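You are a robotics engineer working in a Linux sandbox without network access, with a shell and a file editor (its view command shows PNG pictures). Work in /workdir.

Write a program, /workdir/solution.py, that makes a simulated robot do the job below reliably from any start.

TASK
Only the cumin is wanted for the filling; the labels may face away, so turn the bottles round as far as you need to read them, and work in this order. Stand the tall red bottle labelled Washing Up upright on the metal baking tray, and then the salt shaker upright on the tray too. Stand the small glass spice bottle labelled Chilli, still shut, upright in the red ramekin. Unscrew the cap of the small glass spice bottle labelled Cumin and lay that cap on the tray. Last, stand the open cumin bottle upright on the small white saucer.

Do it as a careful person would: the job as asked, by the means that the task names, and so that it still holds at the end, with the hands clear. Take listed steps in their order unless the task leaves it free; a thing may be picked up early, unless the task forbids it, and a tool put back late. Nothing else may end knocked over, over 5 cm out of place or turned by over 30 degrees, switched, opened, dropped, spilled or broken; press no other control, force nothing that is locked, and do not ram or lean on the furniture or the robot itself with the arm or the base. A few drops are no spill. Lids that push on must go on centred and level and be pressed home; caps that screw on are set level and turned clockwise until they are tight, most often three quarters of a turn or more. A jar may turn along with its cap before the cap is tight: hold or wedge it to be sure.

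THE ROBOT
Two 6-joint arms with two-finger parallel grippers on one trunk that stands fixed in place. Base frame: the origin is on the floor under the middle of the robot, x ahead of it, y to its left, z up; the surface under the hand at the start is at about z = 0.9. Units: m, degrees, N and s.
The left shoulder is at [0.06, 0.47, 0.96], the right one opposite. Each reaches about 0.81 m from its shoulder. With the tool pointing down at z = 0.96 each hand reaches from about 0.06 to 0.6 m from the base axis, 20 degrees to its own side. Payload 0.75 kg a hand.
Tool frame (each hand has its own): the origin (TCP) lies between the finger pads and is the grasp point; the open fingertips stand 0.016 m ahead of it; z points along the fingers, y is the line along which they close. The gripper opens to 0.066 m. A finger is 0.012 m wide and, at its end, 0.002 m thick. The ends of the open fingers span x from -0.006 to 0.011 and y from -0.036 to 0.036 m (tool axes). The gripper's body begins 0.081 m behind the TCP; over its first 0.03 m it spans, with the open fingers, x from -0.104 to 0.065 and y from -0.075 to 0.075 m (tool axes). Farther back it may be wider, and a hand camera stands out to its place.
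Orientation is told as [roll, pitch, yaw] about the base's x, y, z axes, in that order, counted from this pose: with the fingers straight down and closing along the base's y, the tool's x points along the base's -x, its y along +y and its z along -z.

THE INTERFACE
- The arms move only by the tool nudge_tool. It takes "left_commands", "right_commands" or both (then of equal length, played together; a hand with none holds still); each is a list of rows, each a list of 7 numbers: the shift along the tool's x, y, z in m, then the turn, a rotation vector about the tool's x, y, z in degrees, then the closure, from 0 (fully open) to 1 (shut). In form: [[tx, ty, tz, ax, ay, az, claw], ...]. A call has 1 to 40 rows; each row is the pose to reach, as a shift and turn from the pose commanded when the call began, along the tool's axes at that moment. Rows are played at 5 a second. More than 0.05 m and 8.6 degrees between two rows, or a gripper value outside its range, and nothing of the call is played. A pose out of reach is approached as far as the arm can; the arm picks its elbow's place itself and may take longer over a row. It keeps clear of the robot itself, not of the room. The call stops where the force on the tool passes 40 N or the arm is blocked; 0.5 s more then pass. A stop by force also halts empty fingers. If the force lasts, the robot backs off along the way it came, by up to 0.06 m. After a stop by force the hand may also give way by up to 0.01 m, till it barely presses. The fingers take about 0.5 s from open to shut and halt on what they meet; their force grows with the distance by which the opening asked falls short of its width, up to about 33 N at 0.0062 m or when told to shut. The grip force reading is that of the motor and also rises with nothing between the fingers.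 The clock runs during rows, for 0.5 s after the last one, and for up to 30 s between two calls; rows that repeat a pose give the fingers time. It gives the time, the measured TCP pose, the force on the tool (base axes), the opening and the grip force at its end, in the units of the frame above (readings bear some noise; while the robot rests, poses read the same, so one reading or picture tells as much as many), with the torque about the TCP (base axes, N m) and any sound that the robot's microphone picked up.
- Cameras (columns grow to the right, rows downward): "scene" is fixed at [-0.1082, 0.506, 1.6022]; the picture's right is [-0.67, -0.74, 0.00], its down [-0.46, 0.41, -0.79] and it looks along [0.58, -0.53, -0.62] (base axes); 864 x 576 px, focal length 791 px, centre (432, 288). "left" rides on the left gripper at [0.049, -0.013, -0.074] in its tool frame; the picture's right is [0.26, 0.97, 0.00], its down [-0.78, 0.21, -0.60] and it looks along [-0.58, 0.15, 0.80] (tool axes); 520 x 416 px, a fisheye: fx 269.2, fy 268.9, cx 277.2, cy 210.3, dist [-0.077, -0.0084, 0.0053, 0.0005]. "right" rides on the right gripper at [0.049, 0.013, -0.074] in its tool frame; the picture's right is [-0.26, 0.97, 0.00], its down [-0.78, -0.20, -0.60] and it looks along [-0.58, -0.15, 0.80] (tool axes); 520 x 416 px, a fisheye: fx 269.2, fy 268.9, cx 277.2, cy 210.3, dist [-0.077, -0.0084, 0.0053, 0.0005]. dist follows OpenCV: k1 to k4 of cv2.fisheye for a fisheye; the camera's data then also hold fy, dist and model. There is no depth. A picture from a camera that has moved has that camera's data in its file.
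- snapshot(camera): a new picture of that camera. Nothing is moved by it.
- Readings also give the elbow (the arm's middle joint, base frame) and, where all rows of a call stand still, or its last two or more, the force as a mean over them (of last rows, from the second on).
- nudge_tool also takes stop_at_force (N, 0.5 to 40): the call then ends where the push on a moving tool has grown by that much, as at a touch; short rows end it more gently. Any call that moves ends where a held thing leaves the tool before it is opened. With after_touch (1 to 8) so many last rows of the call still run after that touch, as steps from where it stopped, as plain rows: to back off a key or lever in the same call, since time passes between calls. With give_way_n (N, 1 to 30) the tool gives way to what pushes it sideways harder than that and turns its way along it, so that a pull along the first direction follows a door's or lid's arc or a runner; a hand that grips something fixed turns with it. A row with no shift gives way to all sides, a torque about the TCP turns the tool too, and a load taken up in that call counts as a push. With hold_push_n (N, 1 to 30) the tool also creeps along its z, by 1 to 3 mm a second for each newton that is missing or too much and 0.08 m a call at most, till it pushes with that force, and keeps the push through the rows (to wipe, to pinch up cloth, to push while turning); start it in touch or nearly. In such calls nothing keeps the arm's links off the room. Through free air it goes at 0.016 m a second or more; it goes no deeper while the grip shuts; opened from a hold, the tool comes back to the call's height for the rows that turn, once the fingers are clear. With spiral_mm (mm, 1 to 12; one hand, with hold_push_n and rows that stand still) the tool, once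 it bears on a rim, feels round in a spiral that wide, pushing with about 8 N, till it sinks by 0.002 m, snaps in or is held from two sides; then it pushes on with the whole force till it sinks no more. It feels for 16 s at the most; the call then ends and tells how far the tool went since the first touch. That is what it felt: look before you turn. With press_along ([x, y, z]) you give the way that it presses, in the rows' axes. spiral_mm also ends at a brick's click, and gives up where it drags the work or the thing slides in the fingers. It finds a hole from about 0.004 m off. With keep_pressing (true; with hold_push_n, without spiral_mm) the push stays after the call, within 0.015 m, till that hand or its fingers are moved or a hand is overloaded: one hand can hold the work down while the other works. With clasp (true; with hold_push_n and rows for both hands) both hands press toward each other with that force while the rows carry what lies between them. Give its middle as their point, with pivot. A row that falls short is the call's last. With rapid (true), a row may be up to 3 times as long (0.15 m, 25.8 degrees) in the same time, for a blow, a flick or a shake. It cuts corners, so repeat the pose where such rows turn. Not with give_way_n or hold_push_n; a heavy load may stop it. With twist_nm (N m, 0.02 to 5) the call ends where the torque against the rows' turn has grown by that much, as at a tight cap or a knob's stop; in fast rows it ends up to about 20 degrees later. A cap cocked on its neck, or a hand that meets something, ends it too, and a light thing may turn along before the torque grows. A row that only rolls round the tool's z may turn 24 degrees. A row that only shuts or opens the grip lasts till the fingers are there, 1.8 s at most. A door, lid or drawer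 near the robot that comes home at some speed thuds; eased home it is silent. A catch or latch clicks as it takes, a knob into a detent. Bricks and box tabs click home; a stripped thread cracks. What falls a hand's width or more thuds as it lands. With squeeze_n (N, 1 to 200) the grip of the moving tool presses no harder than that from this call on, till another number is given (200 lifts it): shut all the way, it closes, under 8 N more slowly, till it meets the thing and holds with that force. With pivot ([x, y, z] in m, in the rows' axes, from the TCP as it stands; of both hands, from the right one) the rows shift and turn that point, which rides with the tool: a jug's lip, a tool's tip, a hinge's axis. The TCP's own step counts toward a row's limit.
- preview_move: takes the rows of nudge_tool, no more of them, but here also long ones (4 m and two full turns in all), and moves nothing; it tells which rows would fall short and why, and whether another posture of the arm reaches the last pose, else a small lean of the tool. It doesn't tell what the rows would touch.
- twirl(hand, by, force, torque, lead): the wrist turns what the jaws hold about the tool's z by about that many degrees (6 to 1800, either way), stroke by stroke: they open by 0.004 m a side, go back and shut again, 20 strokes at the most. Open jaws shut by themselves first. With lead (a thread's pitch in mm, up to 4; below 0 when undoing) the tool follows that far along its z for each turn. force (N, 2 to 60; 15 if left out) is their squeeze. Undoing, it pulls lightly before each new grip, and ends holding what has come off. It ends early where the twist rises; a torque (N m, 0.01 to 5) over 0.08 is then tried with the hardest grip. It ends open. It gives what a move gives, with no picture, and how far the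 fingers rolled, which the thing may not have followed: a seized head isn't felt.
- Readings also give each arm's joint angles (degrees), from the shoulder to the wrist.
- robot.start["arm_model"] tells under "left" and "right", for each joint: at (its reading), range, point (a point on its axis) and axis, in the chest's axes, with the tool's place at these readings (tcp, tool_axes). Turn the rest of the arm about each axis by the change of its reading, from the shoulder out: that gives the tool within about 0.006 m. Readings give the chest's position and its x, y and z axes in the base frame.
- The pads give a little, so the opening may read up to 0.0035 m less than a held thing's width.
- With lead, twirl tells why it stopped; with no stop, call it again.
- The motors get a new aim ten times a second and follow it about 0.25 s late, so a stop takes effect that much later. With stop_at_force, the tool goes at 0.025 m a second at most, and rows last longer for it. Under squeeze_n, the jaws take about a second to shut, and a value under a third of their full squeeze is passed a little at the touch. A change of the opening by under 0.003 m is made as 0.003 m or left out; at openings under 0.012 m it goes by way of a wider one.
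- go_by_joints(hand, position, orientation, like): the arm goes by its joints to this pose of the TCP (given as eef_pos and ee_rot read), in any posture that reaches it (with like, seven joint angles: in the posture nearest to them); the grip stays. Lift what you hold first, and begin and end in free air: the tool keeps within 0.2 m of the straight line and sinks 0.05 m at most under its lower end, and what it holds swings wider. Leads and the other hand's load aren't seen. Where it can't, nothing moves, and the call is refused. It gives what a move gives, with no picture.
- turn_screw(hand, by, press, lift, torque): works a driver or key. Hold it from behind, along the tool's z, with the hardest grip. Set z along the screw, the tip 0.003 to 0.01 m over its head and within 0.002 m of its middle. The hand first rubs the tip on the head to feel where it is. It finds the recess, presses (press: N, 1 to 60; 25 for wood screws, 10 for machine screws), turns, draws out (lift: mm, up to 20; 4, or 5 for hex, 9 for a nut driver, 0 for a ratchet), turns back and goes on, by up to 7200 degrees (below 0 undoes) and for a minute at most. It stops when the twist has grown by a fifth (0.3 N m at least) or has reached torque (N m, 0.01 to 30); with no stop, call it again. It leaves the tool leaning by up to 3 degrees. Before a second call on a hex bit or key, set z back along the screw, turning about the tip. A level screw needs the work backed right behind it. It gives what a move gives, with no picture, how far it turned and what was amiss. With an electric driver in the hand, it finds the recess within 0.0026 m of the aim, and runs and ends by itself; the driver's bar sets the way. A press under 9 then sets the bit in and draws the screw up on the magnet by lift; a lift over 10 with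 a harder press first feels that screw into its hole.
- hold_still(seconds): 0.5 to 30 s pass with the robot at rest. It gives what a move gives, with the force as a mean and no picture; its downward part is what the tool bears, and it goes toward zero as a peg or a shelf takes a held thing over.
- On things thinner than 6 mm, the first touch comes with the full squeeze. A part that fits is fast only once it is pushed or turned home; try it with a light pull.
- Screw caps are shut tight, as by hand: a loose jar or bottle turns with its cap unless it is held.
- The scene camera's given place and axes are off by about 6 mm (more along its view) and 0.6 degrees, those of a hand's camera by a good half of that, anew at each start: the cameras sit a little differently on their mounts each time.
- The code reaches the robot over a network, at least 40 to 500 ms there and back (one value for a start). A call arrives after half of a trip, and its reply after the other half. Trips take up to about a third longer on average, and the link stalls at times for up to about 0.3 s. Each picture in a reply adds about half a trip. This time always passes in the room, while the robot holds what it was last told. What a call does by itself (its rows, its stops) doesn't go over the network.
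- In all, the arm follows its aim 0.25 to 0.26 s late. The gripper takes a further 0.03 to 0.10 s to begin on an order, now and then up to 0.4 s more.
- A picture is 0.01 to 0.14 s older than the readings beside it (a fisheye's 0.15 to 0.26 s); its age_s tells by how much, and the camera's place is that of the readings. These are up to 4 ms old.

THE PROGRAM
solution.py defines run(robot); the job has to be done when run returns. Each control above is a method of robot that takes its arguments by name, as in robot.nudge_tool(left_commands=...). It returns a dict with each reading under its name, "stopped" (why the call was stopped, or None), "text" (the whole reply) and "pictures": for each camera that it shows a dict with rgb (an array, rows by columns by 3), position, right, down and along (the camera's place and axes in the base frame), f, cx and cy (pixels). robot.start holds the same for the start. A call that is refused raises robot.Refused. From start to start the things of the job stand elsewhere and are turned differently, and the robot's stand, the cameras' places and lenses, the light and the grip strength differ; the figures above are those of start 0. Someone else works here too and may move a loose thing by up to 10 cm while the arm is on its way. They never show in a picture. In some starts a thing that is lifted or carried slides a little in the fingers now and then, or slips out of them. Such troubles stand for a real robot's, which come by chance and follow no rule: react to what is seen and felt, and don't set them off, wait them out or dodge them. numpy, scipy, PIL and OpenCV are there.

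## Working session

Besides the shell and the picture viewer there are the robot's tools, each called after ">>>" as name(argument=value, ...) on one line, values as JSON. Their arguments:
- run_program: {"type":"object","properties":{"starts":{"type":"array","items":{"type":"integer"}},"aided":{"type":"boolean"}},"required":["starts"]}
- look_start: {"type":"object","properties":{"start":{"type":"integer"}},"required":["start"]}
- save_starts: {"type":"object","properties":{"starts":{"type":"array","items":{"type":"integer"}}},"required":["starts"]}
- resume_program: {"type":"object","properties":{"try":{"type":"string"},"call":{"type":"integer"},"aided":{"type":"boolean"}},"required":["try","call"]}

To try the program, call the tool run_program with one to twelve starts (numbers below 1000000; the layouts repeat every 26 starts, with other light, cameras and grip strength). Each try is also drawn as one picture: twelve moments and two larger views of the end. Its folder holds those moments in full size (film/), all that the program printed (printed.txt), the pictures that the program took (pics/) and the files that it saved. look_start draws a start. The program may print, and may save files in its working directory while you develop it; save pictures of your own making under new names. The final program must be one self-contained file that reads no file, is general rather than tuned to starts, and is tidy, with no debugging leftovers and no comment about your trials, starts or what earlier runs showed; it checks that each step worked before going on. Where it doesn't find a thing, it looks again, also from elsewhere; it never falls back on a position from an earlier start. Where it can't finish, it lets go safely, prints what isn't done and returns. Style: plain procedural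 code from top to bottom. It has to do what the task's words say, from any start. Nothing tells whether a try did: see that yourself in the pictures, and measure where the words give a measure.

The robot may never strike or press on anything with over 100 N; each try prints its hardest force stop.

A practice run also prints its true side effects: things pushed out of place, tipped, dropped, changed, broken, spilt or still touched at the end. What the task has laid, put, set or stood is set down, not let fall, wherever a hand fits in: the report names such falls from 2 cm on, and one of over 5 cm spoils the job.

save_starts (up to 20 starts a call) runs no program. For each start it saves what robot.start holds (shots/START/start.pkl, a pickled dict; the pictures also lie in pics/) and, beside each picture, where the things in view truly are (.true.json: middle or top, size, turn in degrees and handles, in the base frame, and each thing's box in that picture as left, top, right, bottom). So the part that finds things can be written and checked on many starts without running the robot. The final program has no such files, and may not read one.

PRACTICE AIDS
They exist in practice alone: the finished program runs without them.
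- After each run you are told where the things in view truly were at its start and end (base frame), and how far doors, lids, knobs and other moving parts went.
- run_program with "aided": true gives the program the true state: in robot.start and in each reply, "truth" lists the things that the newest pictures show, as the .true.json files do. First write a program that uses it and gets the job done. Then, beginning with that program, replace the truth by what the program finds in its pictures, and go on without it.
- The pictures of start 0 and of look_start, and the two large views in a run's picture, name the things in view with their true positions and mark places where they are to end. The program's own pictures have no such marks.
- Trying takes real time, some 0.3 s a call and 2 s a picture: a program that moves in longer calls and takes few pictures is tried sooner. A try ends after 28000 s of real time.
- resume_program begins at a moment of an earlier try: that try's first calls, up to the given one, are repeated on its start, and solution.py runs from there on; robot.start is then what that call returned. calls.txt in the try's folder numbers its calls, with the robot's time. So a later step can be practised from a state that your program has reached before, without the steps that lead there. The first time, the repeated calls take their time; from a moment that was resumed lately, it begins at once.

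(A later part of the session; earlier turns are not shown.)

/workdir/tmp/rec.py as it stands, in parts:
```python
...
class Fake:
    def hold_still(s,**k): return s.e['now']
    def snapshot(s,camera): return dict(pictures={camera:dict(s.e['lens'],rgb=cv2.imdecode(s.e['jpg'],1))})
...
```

View /workdir/tmp/a.png

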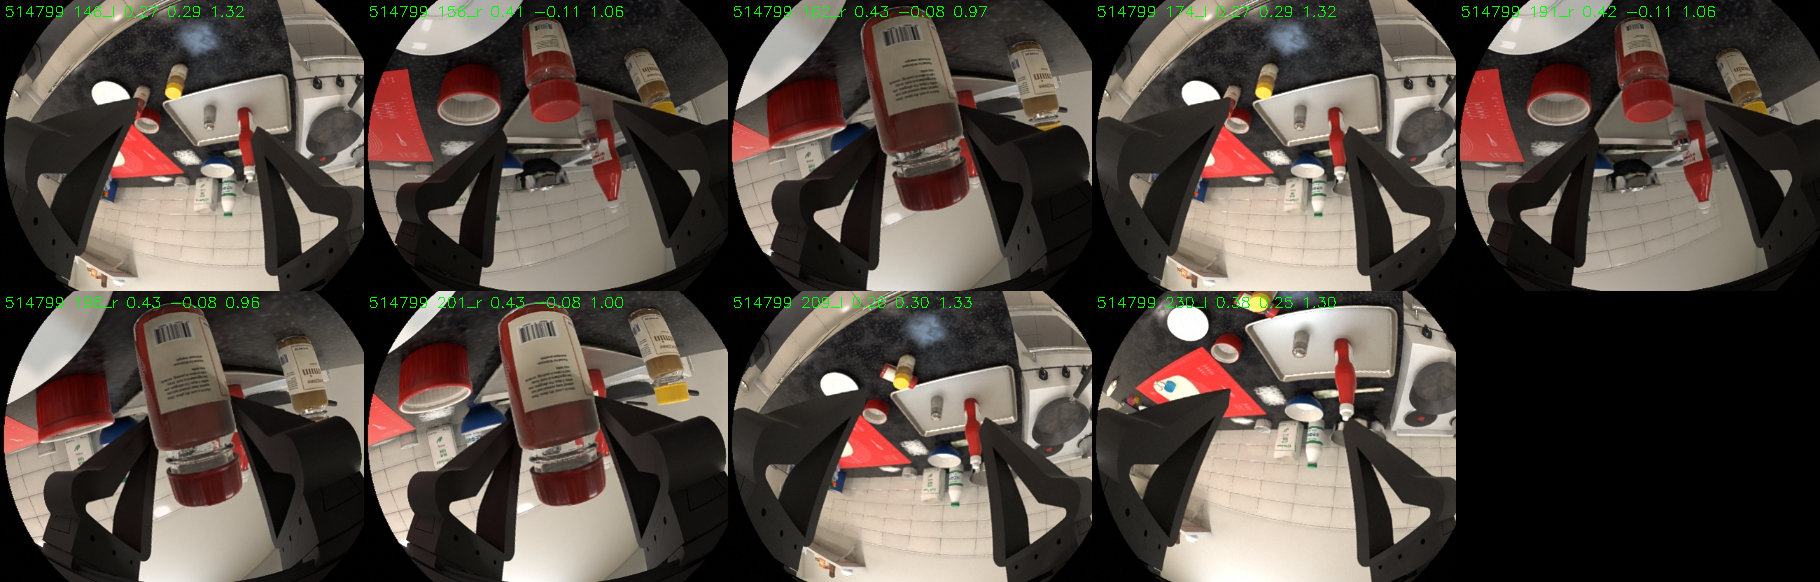

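View /workdir/runs/025_start514799/film.png

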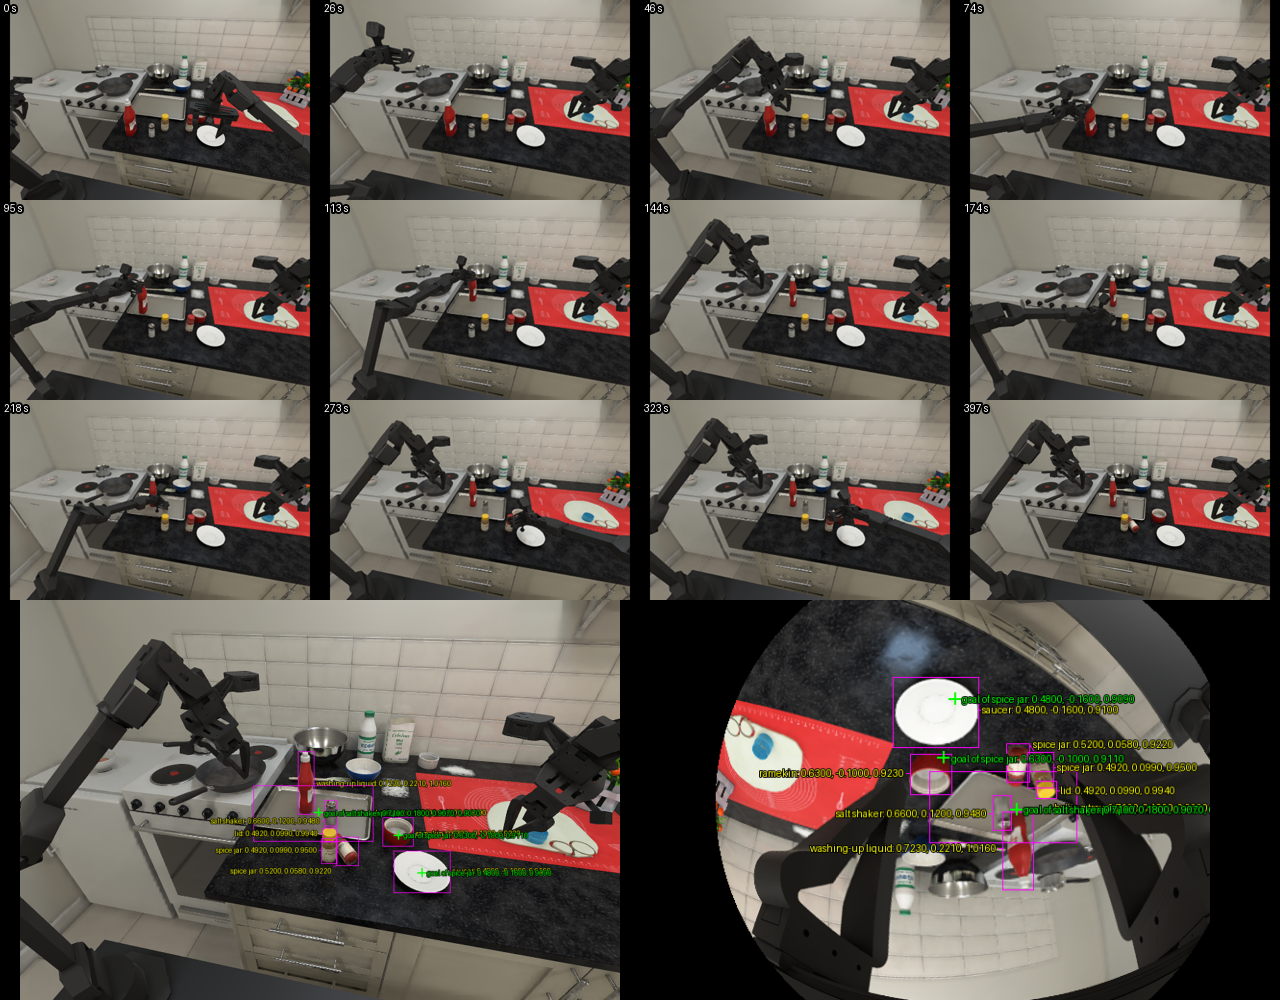

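```bash
cd /workdir && cat > solution.py <<'EOF'
def run(robot):
    print(robot.start['text'])
    for k in range(2):
        robot.snapshot(camera='right'); robot.snapshot(camera='scene')
        print(robot.hold_still(seconds=1)['right_width'])
EOF
```

```text
(no output)
```

>>> resume_program(try="025_start514799", call=166)

```text
start 514799: the program ran to its end; ended at 341 s after 6 calls; force stops 0; side effects: spice jar tipped; picture: runs/026_start514799/film.png
truly, at the start (base frame, m): washing-up liquid middle [0.434, 0.28, 1.012], turned -5.0 degrees; baking tray middle [0.71, 0.18, 0.909], turned -90.0 degrees; salt shaker middle [0.43, 0.16, 0.944], turned 90.0 degrees; spice jar middle [0.517, -0.044, 0.95], turned -154.0 degrees; ramekin middle [0.63, -0.1, 0.923], turned -90.0 degrees; spice jar middle [0.494, 0.097, 0.95], turned -59.0 degrees; saucer middle [0.48, -0.16, 0.91], turned -90.0 degrees; lid middle [0.517, -0.044, 0.994], turned -154.0 degrees; lid middle [0.494, 0.097, 0.994], turned -59.0 degrees
truly, at the end (base frame, m): washing-up liquid middle [0.723, 0.221, 1.016], turned 3.0 degrees; baking tray middle [0.71, 0.18, 0.909], turned -90.0 degrees; salt shaker middle [0.66, 0.12, 0.948], turned 99.0 degrees; spice jar middle [0.52, 0.058, 0.922], turned -54.0 degrees; ramekin middle [0.63, -0.1, 0.923], turned -90.0 degrees; spice jar middle [0.492, 0.099, 0.95], turned -61.0 degrees; saucer middle [0.48, -0.16, 0.91], turned -90.0 degrees; lid middle [0.492, 0.099, 0.994], turned -61.0 degrees; lid middle [0.556, 0.084, 0.922], turned -54.0 degrees; top left chest drawer middle [0.548, 0.125, 0.78], slid to 0.0 (shut 0.0, open 0.475); second left chest drawer middle [0.548, 0.125, 0.636], slid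 to 0.0 (shut 0.0, open 0.475)
truly, parts that move: top left chest drawer slides from 0 (shut) to 475 (open) mm: 0 at the start, 0 to 0 on the way, 0 at the end; cooker oven dial turns from 0 (shut) to 260 (open) degrees: 0 at the start, 0 to 0 on the way, 0 at the end; second left chest drawer slides from 0 (shut) to 475 (open) mm: 0 at the start, 0 to 0 on the way, 0 at the end
time: 337.5
left_eef_pos: [0.3248, 0.2645, 1.2768]
left_ee_rot: [-0.5, -21.5, -36.3]
left_ft_force: [-4.3, 3.9, -13.5]
left_ft_torque: [-0.29, -0.27, -0.06]
left_width: 0.0659
left_gripper_force: 0.1
left_joint angles: [37.8, -4.1, 0.0, 52.5, 0.0, 110.2, 1.4]
left_elbow: [0.0899, 0.4468, 1.263]
right_eef_pos: [0.498, -0.0225, 1.0082]
right_ee_rot: [-15.7, -59.2, 63.1]
right_ft_force: [6.7, 6.0, 3.2]
right_ft_torque: [-0.33, 0.36, -0.08]
right_width: 0.0
right_gripper_force: 23.3
right_joint angles: [45.9, 22.9, 0.0, 87.9, -5.5, 8.8, -3.3]
right_elbow: [0.1792, -0.347, 1.2129]
right joints allow a turn about the tool's z of: [180.0, -170.0]
chest position: [-0.0002, -0.0001, 0.96]
chest axes: [[1.0, 0.0, 0.0], [0.0, 1.0, 0.0], [0.0, 0.0, 1.0]]
head pan, tilt: [10.7, 33.7]
stopped in row 1 (right hand): the held thing left the tool; the commanded pose is now the measured one
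0.0
0.0
```

```bash
cd /workdir && cp tmp/final_v1.py solution.py && md5sum solution.py && ls runs/026*/pics | grep png | tail -8
```

```text
dcbc022cab74e8ae31d55905701ef987  solution.py
204_right.png
205_scene.png
207_right.png
208_scene.png
```

```bash
cd /workdir && md5sum solution.py tmp/final_v1.py && python - <<'EOF'
import cv2,numpy as np,glob
d=glob.glob('runs/026*')[0]+'/pics/'
t=[cv2.imread(d+f'{n}_right.png') for n in (204,207)]
s=cv2.resize(cv2.imread(d+'205_scene.png')[240:448,380:640],(520,416))
cv2.imwrite('tmp/a.png',np.hstack([t[0],s,t[1]]))
EOF
```

```text
dcbc022cab74e8ae31d55905701ef987  solution.py
dcbc022cab74e8ae31d55905701ef987  tmp/final_v1.py
```

View /workdir/tmp/a.png

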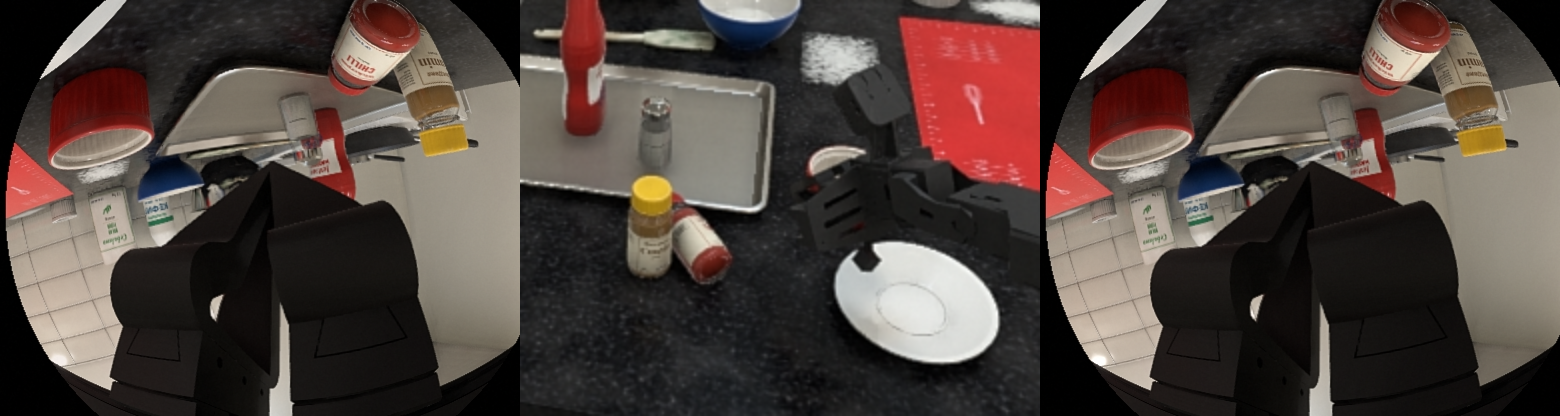

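```bash
cd /workdir && md5sum solution.py runs/02[345]_*/solution.py | awk '{print $1}' | sort | uniq -c; python -m py_compile solution.py && grep -n "^import\|^from\|print(" solution.py; grep -nic "dbg\|pickle\|truth\|trial\|earlier run" solution.py; wc -l solution.py
```

```text
     27 dcbc022cab74e8ae31d55905701ef987
8:import cv2
9:import numpy as np
10:from scipy.spatial import cKDTree
11:from scipy.spatial.transform import Rotation as Rot
1295:            print('Not done:', words)
0
1295 solution.py
```

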